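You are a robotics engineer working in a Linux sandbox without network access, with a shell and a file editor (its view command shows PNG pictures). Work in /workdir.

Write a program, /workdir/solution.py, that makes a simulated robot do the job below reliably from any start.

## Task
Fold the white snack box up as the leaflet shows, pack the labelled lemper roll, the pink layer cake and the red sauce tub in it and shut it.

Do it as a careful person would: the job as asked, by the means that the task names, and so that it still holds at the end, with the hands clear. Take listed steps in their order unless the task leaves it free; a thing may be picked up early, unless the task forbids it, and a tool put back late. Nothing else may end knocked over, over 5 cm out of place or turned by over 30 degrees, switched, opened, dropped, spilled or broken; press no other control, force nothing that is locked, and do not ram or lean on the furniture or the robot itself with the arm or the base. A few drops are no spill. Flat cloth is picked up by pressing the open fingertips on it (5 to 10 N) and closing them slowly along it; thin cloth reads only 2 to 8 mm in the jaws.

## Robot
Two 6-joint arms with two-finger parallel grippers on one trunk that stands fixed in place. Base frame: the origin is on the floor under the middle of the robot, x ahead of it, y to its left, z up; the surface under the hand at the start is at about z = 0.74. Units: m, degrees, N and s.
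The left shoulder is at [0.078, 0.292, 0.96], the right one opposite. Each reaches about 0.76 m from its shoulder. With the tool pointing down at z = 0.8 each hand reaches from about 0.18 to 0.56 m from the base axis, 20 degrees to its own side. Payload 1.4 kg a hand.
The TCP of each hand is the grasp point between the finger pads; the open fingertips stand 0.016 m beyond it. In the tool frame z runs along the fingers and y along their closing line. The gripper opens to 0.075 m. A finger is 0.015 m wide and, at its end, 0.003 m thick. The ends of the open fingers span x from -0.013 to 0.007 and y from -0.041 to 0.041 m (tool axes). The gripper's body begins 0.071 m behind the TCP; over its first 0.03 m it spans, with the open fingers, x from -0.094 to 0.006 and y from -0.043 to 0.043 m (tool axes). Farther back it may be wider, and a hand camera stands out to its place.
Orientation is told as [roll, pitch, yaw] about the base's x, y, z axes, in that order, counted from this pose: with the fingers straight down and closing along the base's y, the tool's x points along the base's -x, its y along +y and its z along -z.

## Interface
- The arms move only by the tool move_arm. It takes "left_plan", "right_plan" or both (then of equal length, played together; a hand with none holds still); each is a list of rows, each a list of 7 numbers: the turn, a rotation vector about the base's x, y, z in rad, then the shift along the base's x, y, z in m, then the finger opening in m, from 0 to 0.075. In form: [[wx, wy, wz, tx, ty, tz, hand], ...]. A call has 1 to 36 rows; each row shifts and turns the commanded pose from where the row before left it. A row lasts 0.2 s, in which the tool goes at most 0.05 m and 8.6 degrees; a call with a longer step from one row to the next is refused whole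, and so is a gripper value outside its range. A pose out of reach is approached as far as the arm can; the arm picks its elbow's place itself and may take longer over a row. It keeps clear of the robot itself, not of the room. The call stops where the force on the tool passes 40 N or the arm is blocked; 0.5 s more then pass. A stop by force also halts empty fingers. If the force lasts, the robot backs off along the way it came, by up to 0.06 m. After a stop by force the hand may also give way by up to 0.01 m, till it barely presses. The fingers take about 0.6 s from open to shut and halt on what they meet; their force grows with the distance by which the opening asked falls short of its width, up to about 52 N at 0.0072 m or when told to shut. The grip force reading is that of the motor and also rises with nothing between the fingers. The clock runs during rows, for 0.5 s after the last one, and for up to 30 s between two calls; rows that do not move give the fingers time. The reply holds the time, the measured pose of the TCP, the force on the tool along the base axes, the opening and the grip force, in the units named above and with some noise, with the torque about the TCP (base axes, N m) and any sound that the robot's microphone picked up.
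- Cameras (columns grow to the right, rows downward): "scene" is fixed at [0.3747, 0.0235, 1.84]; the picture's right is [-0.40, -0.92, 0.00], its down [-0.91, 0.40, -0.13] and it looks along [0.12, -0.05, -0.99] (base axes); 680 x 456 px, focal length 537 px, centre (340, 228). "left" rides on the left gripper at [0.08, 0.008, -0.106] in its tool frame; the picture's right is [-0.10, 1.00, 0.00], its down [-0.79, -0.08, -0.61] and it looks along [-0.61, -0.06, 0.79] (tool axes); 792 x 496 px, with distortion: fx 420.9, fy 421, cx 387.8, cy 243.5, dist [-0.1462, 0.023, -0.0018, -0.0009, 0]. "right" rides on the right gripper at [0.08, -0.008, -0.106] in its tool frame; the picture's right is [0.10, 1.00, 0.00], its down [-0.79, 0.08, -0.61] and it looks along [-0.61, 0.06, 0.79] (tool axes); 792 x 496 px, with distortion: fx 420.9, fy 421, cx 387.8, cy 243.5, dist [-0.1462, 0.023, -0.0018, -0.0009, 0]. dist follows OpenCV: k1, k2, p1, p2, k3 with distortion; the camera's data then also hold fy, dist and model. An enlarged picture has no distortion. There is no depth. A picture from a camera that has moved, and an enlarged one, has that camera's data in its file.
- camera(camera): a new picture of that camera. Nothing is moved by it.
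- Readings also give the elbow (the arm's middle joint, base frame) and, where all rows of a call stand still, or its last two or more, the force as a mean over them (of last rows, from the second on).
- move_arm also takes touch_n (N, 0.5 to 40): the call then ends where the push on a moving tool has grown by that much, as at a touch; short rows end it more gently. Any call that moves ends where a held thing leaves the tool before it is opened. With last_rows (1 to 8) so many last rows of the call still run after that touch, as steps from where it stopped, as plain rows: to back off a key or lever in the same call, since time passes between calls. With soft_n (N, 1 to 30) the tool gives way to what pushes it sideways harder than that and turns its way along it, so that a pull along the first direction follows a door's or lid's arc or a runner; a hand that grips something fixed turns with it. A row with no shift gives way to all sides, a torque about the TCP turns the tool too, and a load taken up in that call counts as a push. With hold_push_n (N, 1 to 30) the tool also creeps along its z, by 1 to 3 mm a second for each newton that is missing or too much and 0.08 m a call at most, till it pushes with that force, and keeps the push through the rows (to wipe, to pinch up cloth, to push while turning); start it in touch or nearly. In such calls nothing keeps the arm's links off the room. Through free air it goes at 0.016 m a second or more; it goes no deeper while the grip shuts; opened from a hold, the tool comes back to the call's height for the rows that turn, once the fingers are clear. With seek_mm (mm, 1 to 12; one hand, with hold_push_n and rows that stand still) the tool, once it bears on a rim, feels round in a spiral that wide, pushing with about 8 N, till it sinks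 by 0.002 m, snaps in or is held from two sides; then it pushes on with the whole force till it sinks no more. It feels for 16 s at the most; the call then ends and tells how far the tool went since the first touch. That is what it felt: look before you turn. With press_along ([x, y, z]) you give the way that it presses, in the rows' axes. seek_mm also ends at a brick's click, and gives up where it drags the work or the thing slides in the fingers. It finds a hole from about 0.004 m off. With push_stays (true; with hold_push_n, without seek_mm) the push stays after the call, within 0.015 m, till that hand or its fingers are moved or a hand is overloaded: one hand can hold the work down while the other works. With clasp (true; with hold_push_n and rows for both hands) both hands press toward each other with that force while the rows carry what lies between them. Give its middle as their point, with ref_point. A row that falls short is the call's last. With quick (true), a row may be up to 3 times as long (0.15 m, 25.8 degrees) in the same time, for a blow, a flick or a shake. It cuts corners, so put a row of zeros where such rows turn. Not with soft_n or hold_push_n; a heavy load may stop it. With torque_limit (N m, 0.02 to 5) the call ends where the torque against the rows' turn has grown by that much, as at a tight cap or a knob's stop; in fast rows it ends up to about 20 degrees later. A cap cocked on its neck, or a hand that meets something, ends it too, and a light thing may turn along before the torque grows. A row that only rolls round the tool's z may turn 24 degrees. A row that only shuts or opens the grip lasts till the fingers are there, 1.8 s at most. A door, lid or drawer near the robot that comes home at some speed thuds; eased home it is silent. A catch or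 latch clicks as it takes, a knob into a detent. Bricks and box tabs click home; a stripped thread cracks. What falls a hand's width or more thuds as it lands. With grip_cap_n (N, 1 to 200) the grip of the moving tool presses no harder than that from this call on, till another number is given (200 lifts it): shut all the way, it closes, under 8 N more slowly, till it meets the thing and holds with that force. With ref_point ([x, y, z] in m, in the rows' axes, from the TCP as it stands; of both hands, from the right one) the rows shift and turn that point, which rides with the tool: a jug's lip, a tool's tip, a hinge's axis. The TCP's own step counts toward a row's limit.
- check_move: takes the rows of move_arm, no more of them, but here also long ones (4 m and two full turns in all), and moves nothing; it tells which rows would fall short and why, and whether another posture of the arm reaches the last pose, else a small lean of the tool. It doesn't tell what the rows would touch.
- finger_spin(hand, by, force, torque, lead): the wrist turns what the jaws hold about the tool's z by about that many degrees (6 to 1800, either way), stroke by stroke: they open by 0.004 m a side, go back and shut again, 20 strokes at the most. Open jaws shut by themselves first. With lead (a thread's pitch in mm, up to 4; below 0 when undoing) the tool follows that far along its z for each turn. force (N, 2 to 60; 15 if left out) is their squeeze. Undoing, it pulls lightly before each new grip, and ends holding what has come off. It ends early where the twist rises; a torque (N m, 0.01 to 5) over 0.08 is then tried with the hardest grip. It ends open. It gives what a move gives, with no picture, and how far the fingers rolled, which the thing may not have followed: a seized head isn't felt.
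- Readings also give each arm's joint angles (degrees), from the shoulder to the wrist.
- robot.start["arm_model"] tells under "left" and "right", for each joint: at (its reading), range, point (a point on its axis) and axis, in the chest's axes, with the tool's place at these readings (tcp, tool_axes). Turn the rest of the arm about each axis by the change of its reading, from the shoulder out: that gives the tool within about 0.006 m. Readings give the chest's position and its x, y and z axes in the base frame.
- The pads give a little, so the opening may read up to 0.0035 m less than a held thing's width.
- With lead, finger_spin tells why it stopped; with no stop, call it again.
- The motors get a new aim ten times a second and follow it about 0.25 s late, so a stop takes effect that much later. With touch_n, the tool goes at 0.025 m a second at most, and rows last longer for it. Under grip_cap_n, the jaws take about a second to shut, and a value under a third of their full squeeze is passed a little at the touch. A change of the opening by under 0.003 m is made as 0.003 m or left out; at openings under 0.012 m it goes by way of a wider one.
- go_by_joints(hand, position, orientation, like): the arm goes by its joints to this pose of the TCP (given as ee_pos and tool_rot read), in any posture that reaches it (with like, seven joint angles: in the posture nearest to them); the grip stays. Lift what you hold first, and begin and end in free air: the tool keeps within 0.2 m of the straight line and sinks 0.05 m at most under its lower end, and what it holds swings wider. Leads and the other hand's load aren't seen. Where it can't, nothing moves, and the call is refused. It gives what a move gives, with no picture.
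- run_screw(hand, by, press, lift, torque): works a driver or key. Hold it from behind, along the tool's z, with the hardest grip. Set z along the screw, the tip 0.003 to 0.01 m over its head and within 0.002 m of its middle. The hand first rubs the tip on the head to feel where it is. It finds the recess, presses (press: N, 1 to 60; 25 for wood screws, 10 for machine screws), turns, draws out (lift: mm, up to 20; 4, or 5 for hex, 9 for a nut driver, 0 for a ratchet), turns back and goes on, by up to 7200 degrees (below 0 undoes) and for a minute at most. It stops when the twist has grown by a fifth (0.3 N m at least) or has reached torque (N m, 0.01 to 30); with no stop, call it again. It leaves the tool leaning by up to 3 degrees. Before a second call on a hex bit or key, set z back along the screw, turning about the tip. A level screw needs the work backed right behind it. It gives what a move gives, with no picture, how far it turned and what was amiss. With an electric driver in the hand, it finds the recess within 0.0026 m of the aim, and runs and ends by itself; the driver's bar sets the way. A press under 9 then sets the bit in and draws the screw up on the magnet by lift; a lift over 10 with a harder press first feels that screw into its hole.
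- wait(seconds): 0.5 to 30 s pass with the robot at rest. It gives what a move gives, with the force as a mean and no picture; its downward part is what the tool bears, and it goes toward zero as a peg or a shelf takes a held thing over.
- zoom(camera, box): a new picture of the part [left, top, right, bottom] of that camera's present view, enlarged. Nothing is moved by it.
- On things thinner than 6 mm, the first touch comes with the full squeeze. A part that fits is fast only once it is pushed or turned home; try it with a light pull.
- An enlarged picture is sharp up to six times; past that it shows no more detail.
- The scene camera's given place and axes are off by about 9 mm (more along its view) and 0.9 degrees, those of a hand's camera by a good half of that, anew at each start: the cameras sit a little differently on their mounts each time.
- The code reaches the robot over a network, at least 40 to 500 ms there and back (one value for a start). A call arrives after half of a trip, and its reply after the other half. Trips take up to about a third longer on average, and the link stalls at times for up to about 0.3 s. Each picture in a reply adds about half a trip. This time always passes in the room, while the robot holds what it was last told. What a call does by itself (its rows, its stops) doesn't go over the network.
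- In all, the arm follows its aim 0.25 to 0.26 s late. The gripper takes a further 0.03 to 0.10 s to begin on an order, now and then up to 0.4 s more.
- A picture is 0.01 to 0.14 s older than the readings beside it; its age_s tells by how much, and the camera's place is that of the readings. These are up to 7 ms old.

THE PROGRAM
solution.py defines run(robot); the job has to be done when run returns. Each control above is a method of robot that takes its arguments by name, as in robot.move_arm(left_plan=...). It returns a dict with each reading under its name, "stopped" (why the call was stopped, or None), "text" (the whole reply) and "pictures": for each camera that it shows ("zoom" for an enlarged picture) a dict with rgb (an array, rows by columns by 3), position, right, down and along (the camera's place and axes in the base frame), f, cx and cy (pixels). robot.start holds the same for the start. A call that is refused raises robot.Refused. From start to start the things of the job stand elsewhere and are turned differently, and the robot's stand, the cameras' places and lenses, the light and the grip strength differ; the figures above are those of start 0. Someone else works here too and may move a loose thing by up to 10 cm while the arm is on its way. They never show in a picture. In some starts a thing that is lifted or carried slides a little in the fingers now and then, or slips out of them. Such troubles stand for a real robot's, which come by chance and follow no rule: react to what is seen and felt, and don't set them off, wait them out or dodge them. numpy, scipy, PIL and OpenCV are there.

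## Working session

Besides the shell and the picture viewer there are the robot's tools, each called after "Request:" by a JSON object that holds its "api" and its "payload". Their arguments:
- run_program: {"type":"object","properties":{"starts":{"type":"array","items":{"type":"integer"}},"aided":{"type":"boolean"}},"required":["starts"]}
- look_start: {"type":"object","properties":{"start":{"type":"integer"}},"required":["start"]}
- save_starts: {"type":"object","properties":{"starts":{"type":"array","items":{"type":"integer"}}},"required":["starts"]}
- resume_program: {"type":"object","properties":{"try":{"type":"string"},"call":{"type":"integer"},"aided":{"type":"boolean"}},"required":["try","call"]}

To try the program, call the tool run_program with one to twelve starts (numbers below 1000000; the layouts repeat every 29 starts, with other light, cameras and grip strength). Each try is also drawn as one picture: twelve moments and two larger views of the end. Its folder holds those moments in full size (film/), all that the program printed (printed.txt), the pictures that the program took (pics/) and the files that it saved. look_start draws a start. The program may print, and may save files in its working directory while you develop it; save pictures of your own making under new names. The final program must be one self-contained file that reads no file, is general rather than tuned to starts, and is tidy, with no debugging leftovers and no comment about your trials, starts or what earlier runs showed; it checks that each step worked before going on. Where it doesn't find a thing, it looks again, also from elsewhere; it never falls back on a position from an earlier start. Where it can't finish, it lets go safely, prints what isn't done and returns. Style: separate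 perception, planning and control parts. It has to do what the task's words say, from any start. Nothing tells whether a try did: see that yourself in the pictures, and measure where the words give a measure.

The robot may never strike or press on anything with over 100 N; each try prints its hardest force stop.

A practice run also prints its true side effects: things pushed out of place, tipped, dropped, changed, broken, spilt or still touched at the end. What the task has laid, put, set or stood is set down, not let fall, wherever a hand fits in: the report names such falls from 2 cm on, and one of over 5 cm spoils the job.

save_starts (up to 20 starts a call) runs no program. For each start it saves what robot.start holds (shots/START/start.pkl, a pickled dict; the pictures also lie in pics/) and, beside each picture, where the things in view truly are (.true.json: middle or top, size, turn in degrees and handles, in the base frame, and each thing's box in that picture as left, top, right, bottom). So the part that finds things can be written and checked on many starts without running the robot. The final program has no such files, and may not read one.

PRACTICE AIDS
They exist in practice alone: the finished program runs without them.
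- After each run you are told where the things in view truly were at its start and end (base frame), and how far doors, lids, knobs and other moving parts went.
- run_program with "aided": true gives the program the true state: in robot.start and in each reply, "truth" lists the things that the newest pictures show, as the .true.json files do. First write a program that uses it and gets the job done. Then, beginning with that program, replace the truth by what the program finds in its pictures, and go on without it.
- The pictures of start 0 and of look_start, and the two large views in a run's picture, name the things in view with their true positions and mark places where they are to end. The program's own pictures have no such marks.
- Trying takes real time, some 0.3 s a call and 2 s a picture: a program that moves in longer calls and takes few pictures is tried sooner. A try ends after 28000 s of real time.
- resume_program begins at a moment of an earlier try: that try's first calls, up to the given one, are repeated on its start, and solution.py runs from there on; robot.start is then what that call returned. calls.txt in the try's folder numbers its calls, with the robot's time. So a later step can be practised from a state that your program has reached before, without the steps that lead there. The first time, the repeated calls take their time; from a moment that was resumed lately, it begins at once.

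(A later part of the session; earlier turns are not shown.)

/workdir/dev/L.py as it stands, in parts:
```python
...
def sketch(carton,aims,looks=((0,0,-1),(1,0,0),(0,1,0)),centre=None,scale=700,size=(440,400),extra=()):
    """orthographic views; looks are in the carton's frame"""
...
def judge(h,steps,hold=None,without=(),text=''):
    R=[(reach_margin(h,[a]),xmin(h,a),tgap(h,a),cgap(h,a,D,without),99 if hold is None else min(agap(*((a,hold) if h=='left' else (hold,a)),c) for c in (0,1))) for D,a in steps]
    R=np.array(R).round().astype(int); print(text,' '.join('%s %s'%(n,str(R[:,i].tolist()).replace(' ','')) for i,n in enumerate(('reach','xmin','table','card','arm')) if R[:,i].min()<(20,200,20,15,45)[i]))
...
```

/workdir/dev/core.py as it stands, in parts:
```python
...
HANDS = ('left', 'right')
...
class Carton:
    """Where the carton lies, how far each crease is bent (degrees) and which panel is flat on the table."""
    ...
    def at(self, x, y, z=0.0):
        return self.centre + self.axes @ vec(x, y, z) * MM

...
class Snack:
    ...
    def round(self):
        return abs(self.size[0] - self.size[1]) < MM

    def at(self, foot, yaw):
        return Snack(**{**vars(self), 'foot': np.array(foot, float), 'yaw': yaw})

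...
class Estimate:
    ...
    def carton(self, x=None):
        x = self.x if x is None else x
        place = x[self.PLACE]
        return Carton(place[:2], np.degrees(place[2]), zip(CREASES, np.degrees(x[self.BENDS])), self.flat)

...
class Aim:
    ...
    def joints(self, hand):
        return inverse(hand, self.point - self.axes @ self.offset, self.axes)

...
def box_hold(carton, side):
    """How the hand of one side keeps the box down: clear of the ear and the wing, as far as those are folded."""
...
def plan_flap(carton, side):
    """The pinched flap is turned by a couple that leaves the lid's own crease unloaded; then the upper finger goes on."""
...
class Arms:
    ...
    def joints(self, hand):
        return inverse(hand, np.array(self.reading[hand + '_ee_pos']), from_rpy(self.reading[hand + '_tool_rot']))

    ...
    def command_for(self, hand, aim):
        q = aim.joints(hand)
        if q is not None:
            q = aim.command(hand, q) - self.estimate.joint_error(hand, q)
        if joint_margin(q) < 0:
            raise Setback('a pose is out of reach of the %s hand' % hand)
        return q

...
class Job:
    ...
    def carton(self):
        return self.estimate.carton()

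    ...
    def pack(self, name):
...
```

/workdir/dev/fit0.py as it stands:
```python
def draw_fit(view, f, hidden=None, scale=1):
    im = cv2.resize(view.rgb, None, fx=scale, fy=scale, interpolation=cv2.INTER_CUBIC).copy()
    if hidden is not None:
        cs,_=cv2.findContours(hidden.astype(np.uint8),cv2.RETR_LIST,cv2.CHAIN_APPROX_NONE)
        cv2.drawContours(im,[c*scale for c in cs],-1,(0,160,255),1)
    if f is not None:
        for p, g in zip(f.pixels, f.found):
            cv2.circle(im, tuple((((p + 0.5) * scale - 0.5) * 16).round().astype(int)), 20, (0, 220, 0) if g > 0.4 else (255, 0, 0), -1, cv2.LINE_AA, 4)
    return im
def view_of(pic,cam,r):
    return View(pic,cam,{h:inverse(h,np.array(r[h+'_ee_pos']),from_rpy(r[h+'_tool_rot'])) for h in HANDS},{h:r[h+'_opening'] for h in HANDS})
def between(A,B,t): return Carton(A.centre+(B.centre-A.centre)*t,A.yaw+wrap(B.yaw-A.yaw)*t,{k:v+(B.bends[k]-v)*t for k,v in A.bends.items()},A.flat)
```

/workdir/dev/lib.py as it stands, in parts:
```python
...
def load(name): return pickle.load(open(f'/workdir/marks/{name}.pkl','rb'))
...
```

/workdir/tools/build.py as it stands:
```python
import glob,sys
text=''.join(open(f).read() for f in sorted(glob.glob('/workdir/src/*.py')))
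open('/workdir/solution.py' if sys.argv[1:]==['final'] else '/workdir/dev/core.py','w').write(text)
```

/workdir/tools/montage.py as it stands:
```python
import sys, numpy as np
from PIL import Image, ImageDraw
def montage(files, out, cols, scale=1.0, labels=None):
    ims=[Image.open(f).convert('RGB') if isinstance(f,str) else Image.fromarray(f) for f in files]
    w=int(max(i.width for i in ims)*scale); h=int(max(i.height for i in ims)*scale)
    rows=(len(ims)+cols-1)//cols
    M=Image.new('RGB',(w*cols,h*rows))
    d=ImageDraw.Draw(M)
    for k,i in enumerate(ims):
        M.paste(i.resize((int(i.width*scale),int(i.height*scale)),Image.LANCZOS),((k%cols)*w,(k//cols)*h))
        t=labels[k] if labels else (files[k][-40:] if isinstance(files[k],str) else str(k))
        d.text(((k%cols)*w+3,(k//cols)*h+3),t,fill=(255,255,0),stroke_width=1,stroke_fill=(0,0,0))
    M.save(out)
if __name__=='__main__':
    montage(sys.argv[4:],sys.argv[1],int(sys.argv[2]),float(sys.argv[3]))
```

```bash
cd /workdir; for s in 20 8; do sed -n '/MARK pack/,$p' runs/069_start$s/log.txt | cut -c1-190; done; sed -n '/MARK pack/,$p' runs/069_start1/log.txt | tail -6 | cut -c1-220
```

```text
MARK pack 231 t=483
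[41s 0.77 w96]#232 looked box d(1,2,-1) | lid=-1.2?
[42s 0.77 w90]#237 looked l(-93,-29,68)F(-1,-2,-10)o9 box d(2,2,-1) | i-=88.4
#241 flap turned l(-94,-29,68)F(-1,-3,-9)o9 r(47,23,198)F(0,2,1)o2 box d(1,2,-1) | lid=-1.9 flap=77.0
#242 opened l(-94,-29,68)F(-1,-3,-9)o9 r(47,4,170)F(0,1,-5)o51 box d(1,2,-1) | back=89.4 lid=8.0 flap=110.8 w-=-0.3
#243 flap pushed l(-95,-29,68)F(-1,-3,-9)o9 r(52,5,126)F(1,1,-1)o50 box d(1,2,-1) | lid=-0.4
#244 flap l(-95,-29,68)F(-1,-3,-9)o9 r(85,-33,211)F(1,-2,0)o50 box d(1,2,-1) | flap=62.6
[43s 0.72 w110]#245 looked l(-94,-29,68)F(-1,-3,-9)o9 r(86,-30,211)F(1,-2,0)o50 box d(1,3,-0) | 
#248 wing pushed l(-94,-29,68)F(-1,-3,-10)o9 r(61,45,114)F(-2,1,0)o40 box d(-0,3,-0) | lid=-3.7 flap=61.6 w+=144.8
#250 wing squeezed l(-94,-29,68)F(-1,-3,-9)o9 r(52,61,114)F(-1,1,-1)o7 box d(-0,3,-0) | lid=-0.1 w+=172.0
#251 wing l(-94,-29,68)F(-1,-3,-9)o9 r(138,25,146)F(1,0,1)o64 box d(-0,3,-0) | w+=96.0
[44s 0.83 w28]#252 looked l(-93,-31,68)F(-1,-3,-9)o9 r(140,26,146)F(1,0,1)o64 box d(1,2,0) | 
[45s 0.82 w89]#257 looked l(-95,-90,124)F(-0,-1,1)o20 r(43,-61,38)F(-0,0,-11)o2 box d(1,3,0) | front=89.9 lid=-0.9 flap=63.0?
#259 wing pushed l(-64,43,113)F(3,2,-0)o42 r(44,-60,38)F(-0,0,-11)o2 box d(2,4,-1) | front=89.2 lid=-2.8 flap=61.7 w-=136.9
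  NOTE 260 the right forearm leant on something, up to 4 N
#261 wing squeezed l(-58,62,112)F(2,0,-1)o6 r(44,-60,38)F(-1,0,-11)o2 box d(2,4,-1) | lid=-1.5 w-=172.0
#262 wing l(-139,24,143)F(-1,-0,1)o63 r(44,-60,38)F(-0,0,-11)o2 box d(2,4,-1) | w-=95.4
[46s 0.82 w90]#263 looked l(-140,20,143)F(-1,-0,1)o63 r(44,-61,38)F(-0,0,-11)o2 box d(2,2,-0) | 
#265 astride l(-23,51,184)F(2,1,-9)o38 r(44,-61,38)F(-1,0,-11)o2 box d(2,2,-0) | back=91.2 lid=13.1
#266 alone l(-23,51,183)F(2,1,-9)o38 r(112,-64,119)F(1,-0,1)o20 box d(2,2,-0) | flap=58.2
#267 lid 6 l(-33,31,156)F(2,0,-6)o37 r(112,-64,119)F(1,-0,2)o20 box d(-1,-18,6) | lid=15.4
#268 lid 14 l(-40,11,125)F(0,-1,-0)o37 r(112,-64,119)F(1,-0,1)o20 box d(1,-48,13) | lid=10.5
#269 lid 26 l(-39,-4,121)F(0,-0,-0)o37 r(112,-64,119)F(1,-0,1)o20 box d(5,-62,16) | lid=13.2
#270 lid 40 l(-36,-17,115)F(0,-0,-1)o37 r(112,-64,119)F(1,-0,1)o20 box d(9,-77,18) | lid=17.8
#271 lid 54 l(-32,-28,103)F(0,-0,-2)o37 r(112,-64,119)F(1,-0,1)o20 box d(10,-78,18) | lid=30.9
#272 lid 62 l(-31,-29,99)F(1,0,-4)o37 r(112,-64,119)F(1,-0,1)o20 box d(10,-78,18) | lid=35.3
#273 lid 69 l(-30,-27,96)F(2,1,-6)o37 r(112,-64,119)F(1,-0,1)o20 box d(10,-78,18) | lid=36.4
#274 lid 75 l(-29,-24,93)F(2,2,-8)o37 r(112,-64,119)F(1,-0,1)o20 box d(10,-79,18) | lid=37.4
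#275 lid 80 l(-27,-21,89)F(2,1,-7)o37 r(112,-64,119)F(1,-0,1)o20 box d(10,-79,18) | lid=38.2
#276 lid 82 l(-27,-19,87)F(2,1,-7)o37 r(112,-64,119)F(1,-0,1)o20 box d(10,-79,18) | 
#277 shutting l(-35,-25,81)F(0,-0,-1)o50 r(112,-64,119)F(0,-0,1)o20 box d(17,-116,26) | lid=22.2
#278 shutting l(-33,-20,78)F(1,-0,-4)o64 r(112,-64,119)F(0,-0,1)o20 box d(20,-124,27) | lid=21.5
#279 shutting l(-48,-43,42)F(0,-0,-3)o64 r(112,-64,119)F(0,-0,1)o20 box d(27,-139,33) | lid=20.9
#284 end box d(27,-140,33) | lid=19.0
MARK close 284 t=616
MARK pack 245 t=509
[43s 0.54 w177]#246 looked box d(-2,1,-1) | lid=-1.5?
[44s 0.64 w172]#251 looked l(-92,-31,68)F(-1,-2,-9)o9 box d(-2,1,1) | i-=91.7
  NOTE 255 the left forearm leant on something, up to 5 N
#255 flap turned l(-93,-31,67)F(-1,-3,-9)o9 r(53,20,195)F(-5,8,-1)o2 box d(-2,-0,-0) | flap=78.1
  NOTE 256 the left forearm leant on something, up to 6 N
#256 opened l(-93,-31,66)F(-1,-3,-9)o9 r(52,1,176)F(-5,8,-8)o50 box d(-2,-0,-0) | lid=6.9 flap=106.5 w-=0.2
#257 flap pushed l(-92,-31,67)F(-1,-3,-9)o9 r(54,5,176)F(-8,14,-9)o50 box d(-2,1,-0) | lid=5.7
#258 flap l(-92,-31,67)F(-1,-2,-9)o9 r(92,-40,205)F(-6,7,-3)o50 box d(-2,1,-0) | back=89.7 lid=3.6 flap=78.6
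[45s 0.37 w108 REJECTED][46s 0.52 w33][47s 0.60 w115]#262 looked l(-93,-21,67)F(-1,-2,-9)o9 box d(-3,12,0) | 
      est/true lid -1/4, flap 86/78
#264 wing pushed l(-94,-20,67)F(-1,-3,-9)o9 r(66,42,113)F(-4,3,-1)o40 box d(-3,12,1) | lid=-3.1 w+=129.9 o-=90.2
  NOTE 265 the left forearm leant on something, up to 7 N
  NOTE 266 the left forearm leant on something, up to 7 N
#266 wing squeezed l(-93,-21,67)F(-1,-2,-9)o9 r(62,66,112)F(-4,1,-2)o6 box d(-4,9,-1) | w+=172.0
  NOTE 267 the left forearm leant on something, up to 6 N
#267 wing l(-93,-21,67)F(-1,-2,-9)o9 r(144,20,140)F(-1,2,0)o64 box d(-4,9,-1) | back=89.1 w+=80.0
[48s 0.43 w124]#268 looked l(-91,-29,67)F(-1,-2,-9)o9 r(145,19,140)F(-2,2,0)o64 box d(-3,4,1) | 
      est/true w+ 97/80, flap 86/78
[49s 0.40 w117 REJECTED][50s 0.53 w37][51s 0.45 w132]#276 looked r(49,-64,32)F(-0,-0,-10)o3 box d(-2,3,1) | front=88.2 lid=-1.3 o-=89.6? r-=87.9
      est/true w+ 97/80, flap 86/78
#278 wing pushed l(-62,40,110)F(1,1,0)o40 r(49,-64,32)F(-0,-0,-10)o3 box d(-2,4,-0) | front=87.6 lid=-4.3 flap=59.1 w-=137.6
#280 wing squeezed l(-56,58,110)F(2,0,-1)o6 r(49,-64,32)F(-0,-0,-10)o3 box d(-1,4,-0) | lid=1.5 w-=172.0
#281 wing l(-139,20,139)F(-1,0,1)o63 r(49,-64,32)F(-0,-0,-10)o3 box d(-1,4,-0) | back=89.7 w-=95.4
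[52s 0.52 w147]#282 looked l(-141,22,139)F(-1,0,1)o63 r(48,-62,32)F(-0,-0,-10)o3 box d(-2,6,-0) | 
      est/true w+ 89/80, lid -6/2, flap 86/59
#284 astride l(-27,58,183)F(3,1,-9)o38 r(48,-62,32)F(-0,-0,-10)o3 box d(-2,6,-0) | back=91.2 lid=11.3
#285 alone l(-27,58,182)F(3,1,-9)o38 r(118,-70,112)F(0,-1,3)o21 box d(-2,6,-0) | front=89.3
#286 lid 6 l(-41,21,126)F(-0,-1,1)o38 r(118,-70,112)F(0,-1,3)o21 box d(-4,-40,15) | lid=6.8 flap=58.4
#287 lid 14 l(-40,4,121)F(-0,-1,1)o38 r(118,-70,112)F(0,-1,3)o21 box d(-1,-57,19) | lid=7.6
#288 lid 26 l(-39,-9,118)F(0,-1,0)o38 r(118,-70,112)F(0,-1,3)o21 box d(5,-76,22) | lid=8.3
#289 lid 40 l(-34,-17,116)F(0,-1,-1)o38 r(118,-70,112)F(0,-1,3)o21 box d(5,-76,22) | lid=18.2
#290 lid 54 l(-30,-28,104)F(0,-0,-2)o38 r(118,-70,112)F(0,-1,3)o21 box d(11,-94,26) | lid=24.4 w+=82.4
#291 lid 62 l(-28,-35,96)F(0,0,-3)o38 r(118,-70,112)F(0,-1,3)o21 box d(11,-94,26) | lid=31.9 w+=86.2
#292 lid 68 l(-29,-37,87)F(0,0,-3)o38 r(118,-70,112)F(0,-1,3)o21 box d(11,-94,26) | lid=35.7 w+=86.9
#293 lid 70 l(-28,-37,85)F(0,0,-3)o38 r(118,-69,112)F(0,-1,3)o21 box d(11,-94,26) | lid=36.5
#294 shutting l(-35,-30,79)F(0,-0,-0)o50 r(118,-69,112)F(0,-1,3)o21 box d(20,-114,32) | lid=23.5
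#295 shutting l(-33,-22,76)F(1,-1,-3)o64 r(118,-69,112)F(0,-1,3)o21 box d(22,-119,34) | lid=22.2
#296 shutting l(-38,-28,61)F(1,0,-8)o64 r(118,-69,112)F(0,-1,3)o21 box d(25,-126,34) | lid=21.0
#301 end box d(23,-129,33) | lid=17.1?
MARK close 301 t=637
#241 flap pushed l(-93,-29,67)F(-2,-3,-8)o9 r(63,0,122)F(-5,9,-5)o50 box d(7,-11,-2) | lid=0.5
#242 flap l(-93,-29,67)F(-2,-3,-8)o9 r(94,-40,210)F(-7,10,-3)o50 box d(7,-11,-2) | flap=71.9
[41s 0.75 w209]#243 looked l(-93,-26,67)F(-1,-3,-8)o9 r(94,-36,210)F(-7,9,-3)o50 box d(7,-8,-1) | 
  NOTE 245 right hand out of reach, approached as far as the arm can: row 6 (row 6: joint 4 at its end (1 is at the shoulder); short by 0.006 m and 4.0 degrees)
play:1629 < swing:1597 < travel:1766 < fold_wing:2144 < close_box:2059 Setback('a pose was out of reach')
#246 failed l(-93,-26,67)F(-1,-3,-8)o9 box d(7,-8,-1) | 
```

```bash
cd /workdir && grep -A16 "wings2" runs/064_start28/printed.txt | cut -c1-170; sed -n '/MARK pack/,$p' runs/069_start3/log.txt | grep -A8 astride | cut -c1-170
```

```text
MARK wings2 167
#169 astride l(-27,38,152)F(-0,0,-2)o36 r(44,-61,36)F(-0,-0,-11)o2 box d(4,1,-1) | back=90.2 lid=5.0 flap=132.7 w+=95.1 w-=94.9
#170 alone l(-27,38,152)F(-0,0,-2)o36 r(112,-68,117)F(1,-0,2)o20 box d(4,1,-1) | 
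#171 lid 6 l(-27,33,149)F(-0,-0,-3)o37 r(112,-68,117)F(1,-0,2)o20 box d(4,1,-1) | lid=8.1 flap=133.7
#172 lid 14 l(-26,23,144)F(-1,-1,-3)o37 r(112,-68,117)F(1,-0,2)o20 box d(4,1,-1) | back=91.2 lid=14.5
#173 lid 26 l(-26,13,139)F(-1,-1,-3)o37 r(112,-68,117)F(1,-0,2)o20 box d(4,-1,-1) | lid=21.4
#174 lid 40 l(-26,1,131)F(-0,-2,-3)o37 r(112,-68,117)F(1,-0,2)o20 box d(4,-2,-1) | front=89.4 lid=30.3
#175 lid 54 l(-26,-16,115)F(0,-1,-3)o37 r(112,-68,117)F(1,-0,2)o20 box d(4,-2,-1) | lid=46.4 flap=129.5
#176 lid 62 l(-26,-26,101)F(0,-0,-3)o37 r(112,-68,117)F(1,-0,2)o20 box d(4,-3,-1) | lid=58.0 flap=125.6
#177 lid 70 l(-27,-31,93)F(1,1,-5)o37 r(112,-68,117)F(1,-0,2)o20 box d(4,-3,-1) | lid=64.8 flap=123.7
#178 lid 74 l(-26,-32,85)F(1,1,-4)o37 r(112,-68,117)F(1,-0,2)o20 box d(5,-1,-1) | lid=70.9 flap=121.7
#179 shutting l(-28,-17,89)F(-0,-1,-2)o50 r(112,-68,118)F(1,-0,2)o20 box d(4,-4,-1) | lid=72.7 flap=102.1
#180 shutting l(-27,-16,80)F(0,-1,-3)o64 r(112,-68,118)F(1,-0,2)o20 box d(4,-6,0) | lid=79.9 flap=98.2
#181 shutting l(-30,-23,66)F(1,0,-8)o64 r(112,-68,118)F(0,-0,2)o20 box d(-1,-12,0) | lid=91.0 flap=88.6
#183 off l(-27,-22,142)F(-0,-1,2)o64 r(112,-67,118)F(0,-0,2)o20 box d(-0,-12,0) | 
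#185 off l(-27,-23,142)F(-0,-1,2)o64 r(112,-67,118)F(0,-0,1)o20 box d(-0,-12,0) | 
#186 later l(-26,-22,144)F(-0,-0,1)o64 r(112,-66,119)F(0,-0,1)o20 box d(-0,-12,0) | 
#265 astride l(-24,82,192)F(2,-1,-9)o38 r(46,-65,34)F(-1,0,-11)o3 box d(-9,13,0) | back=89.4 flap=57.6
#266 alone l(-26,73,186)F(2,-1,-8)o38 r(109,-70,117)F(1,-0,2)o20 box d(-9,13,0) | back=90.3 lid=4.3 flap=56.7
#267 lid 6 l(-39,24,133)F(-0,-1,-2)o38 r(109,-70,117)F(1,-0,2)o20 box d(-12,-25,11) | back=91.2 lid=10.5
#268 lid 14 l(-43,7,121)F(-0,-1,0)o38 r(109,-70,117)F(1,-0,2)o20 box d(-9,-42,17) | lid=8.3
#269 lid 26 l(-39,-6,118)F(-0,-1,0)o38 r(109,-70,117)F(1,-0,2)o20 box d(-4,-59,19) | lid=10.5
#270 lid 40 l(-35,-17,113)F(-0,-1,-0)o38 r(109,-70,117)F(1,-0,2)o20 box d(2,-76,21) | lid=13.4
#271 lid 54 l(-31,-28,102)F(-0,-1,-1)o38 r(109,-70,117)F(1,-0,2)o20 box d(3,-77,21) | lid=26.9
#272 lid 62 l(-30,-35,91)F(-1,-1,-1)o38 r(109,-70,117)F(1,-0,2)o20 box d(3,-77,22) | lid=34.9
#273 lid 66 l(-30,-34,90)F(0,-0,-3)o38 r(109,-70,117)F(1,-0,2)o20 box d(3,-77,22) | lid=35.5
```

```bash
cd /workdir && grep -h "leant" runs/0[3-6]*/printed.txt runs/06*/log.txt | sed 's/NOTE [0-9]*//; s/up to.*//' | sort | uniq -c; grep -c leant runs/069*/log.txt; grep -B2 -A1 leant runs/069_start3/log.txt runs/069_start1/log.txt | cut -c1-200 | head -20; cat > /tmp/a.py <<'EOF'
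import sys; sys.path.insert(0,'/workdir/dev')
from L import *
for s in (8,1,20,3):
    m=pickle.load(open(f'runs/069_start{s}/pack.pkl','rb')); J=m['J']; E=J.estimate; C=Carton((0.43,0),270,J.carton.bends); H=box_hold(C,-1)
    print(s,'offsets',*[np.degrees(E.x[E.OFFSETS[h]]).round(1) for h in HANDS])
    A=plan_flap(C,1)
    if s==8:
        judge('right',[(C,a) for a in A],H,('flap',),'flap')
        for a in A[::2]: print(np.degrees(a.joints('right')).round(),np.degrees(J.arms.command_for('right',a)).round())
        print('left',np.degrees(H.joints('left')).round())
        ims=sketch(C,{'left':H,'right':A[3]},scale=500,centre=C.at(0,-120,150))
montage(ims,'view/a.png',3,1)
EOF
rm -f view/a.png; python3 /tmp/a.py
```

```text
     11    the left forearm leant on something, 
      2    the right forearm leant on something, 
runs/069_start1/log.txt:1
runs/069_start20/log.txt:1
runs/069_start3/log.txt:4
runs/069_start8/log.txt:5
runs/069_start3/log.txt-      est/true r+ 90/83, i+ 90/96
runs/069_start3/log.txt-#248 wing pushed l(-94,-25,66)F(-1,-3,-8)o9 r(63,45,113)F(-2,1,0)o40 box d(-9,16,2) | lid=-4.1 flap=62.6 w+=142.1
runs/069_start3/log.txt:  NOTE 249 the left forearm leant on something, up to 4 N
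runs/069_start3/log.txt:  NOTE 250 the left forearm leant on something, up to 4 N
runs/069_start3/log.txt-#250 wing squeezed l(-94,-26,66)F(-1,-3,-8)o9 r(56,62,111)F(-2,0,-1)o7 box d(-9,15,1) | lid=-2.0 w+=172.0
runs/069_start3/log.txt:  NOTE 251 the left forearm leant on something, up to 4 N
runs/069_start3/log.txt-#251 wing l(-94,-26,66)F(-1,-3,-8)o9 r(140,23,143)F(0,0,1)o62 box d(-9,15,1) | w+=98.3
--
runs/069_start3/log.txt-[48s 0.71 w131]#263 looked l(-140,20,141)F(-1,1,1)o64 r(45,-65,34)F(-1,0,-11)o3 box d(-9,13,0) | i-=91.6
runs/069_start3/log.txt-      est/true r+ 90/83, i+ 91/96, lid -7/-1, flap 73/51
runs/069_start3/log.txt:  NOTE 265 the right forearm leant on something, up to 5 N
runs/069_start3/log.txt-#265 astride l(-24,82,192)F(2,-1,-9)o38 r(46,-65,34)F(-1,0,-11)o3 box d(-9,13,0) | back=89.4 flap=57.6
--
runs/069_start1/log.txt-[40s 0.77 w218]#235 looked l(-93,-27,67)F(-1,-3,-7)o9 box d(6,-10,-2) | r-=89.1 i-=91.4
runs/069_start1/log.txt-#239 flap turned l(-93,-27,67)F(-1,-3,-7)o9 r(53,19,195)F(-6,10,-2)o2 box d(7,-11,-2) | flap=76.8
runs/069_start1/log.txt:  NOTE 240 the left forearm leant on something, up to 5 N
runs/069_start1/log.txt-#240 opened l(-93,-28,67)F(-1,-3,-7)o9 r(56,0,171)F(-6,10,-9)o51 box d(7,-11,-2) | lid=7.7 flap=107.1 w-=-0.2
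8 offsets [ 1.2 -0.3 -0.3 -0.4  1.7  0.1] [ 0.3 -0.6  0.2  0.5  1.4 -0.3]
flap reach [52,49,37,21,21,18,9,6,4] xmin [424,397,248,213,187,185,179,181,186]
[ 23.  17.  95.  30.  57. -64.] [ 23.  17.  94.  24.  58. -65.]
[ 31.   4. 138. -28.  72. -73.] [ 30.   5. 136. -33.  73. -74.]
[ 35.  15. 153. -67.  79. -81.] [ 35.  17. 154. -59.  79. -80.]
[ 36.  25. 155. -79.  80. -81.] [ 35.  27. 156. -70.  80. -79.]
[ 36.  31. 153. -84.  80. -81.] [ 35.  34. 154. -77.  80. -79.]
left [ 33.  35. 121. -15. 112.  25.]
1 offsets [-0.7 -0.4 -0.4 -1.1  1.8  2.2] [ 1.3 -1.1  0.3 -5.2 -0.2 -1.6]
20 offsets [ 0.  -0.6  0.1 -0.1  0.1  0.1] [ 0.8 -0.8  0.3 -1.1  0.7 -2.2]
3 offsets [ 1.7 -0.7  0.6  0.2  0.5 -0.6] [-0.2 -0.2  0.2  3.2  2.2 -4.1]
```

View /workdir/view/a.png

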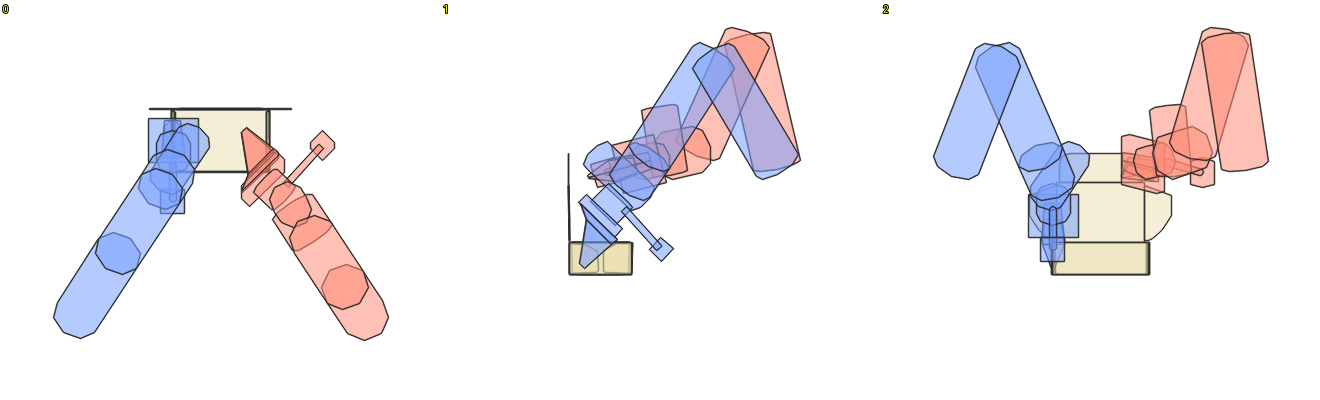

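```bash
cd /workdir && wc -l src/*.py
```

```text
   156 src/a_math.py
   239 src/b_model.py
   498 src/c_vision.py
   626 src/d_plan.py
   123 src/e_control.py
    83 src/f_senses.py
   453 src/g_job.py
  2178 total
```

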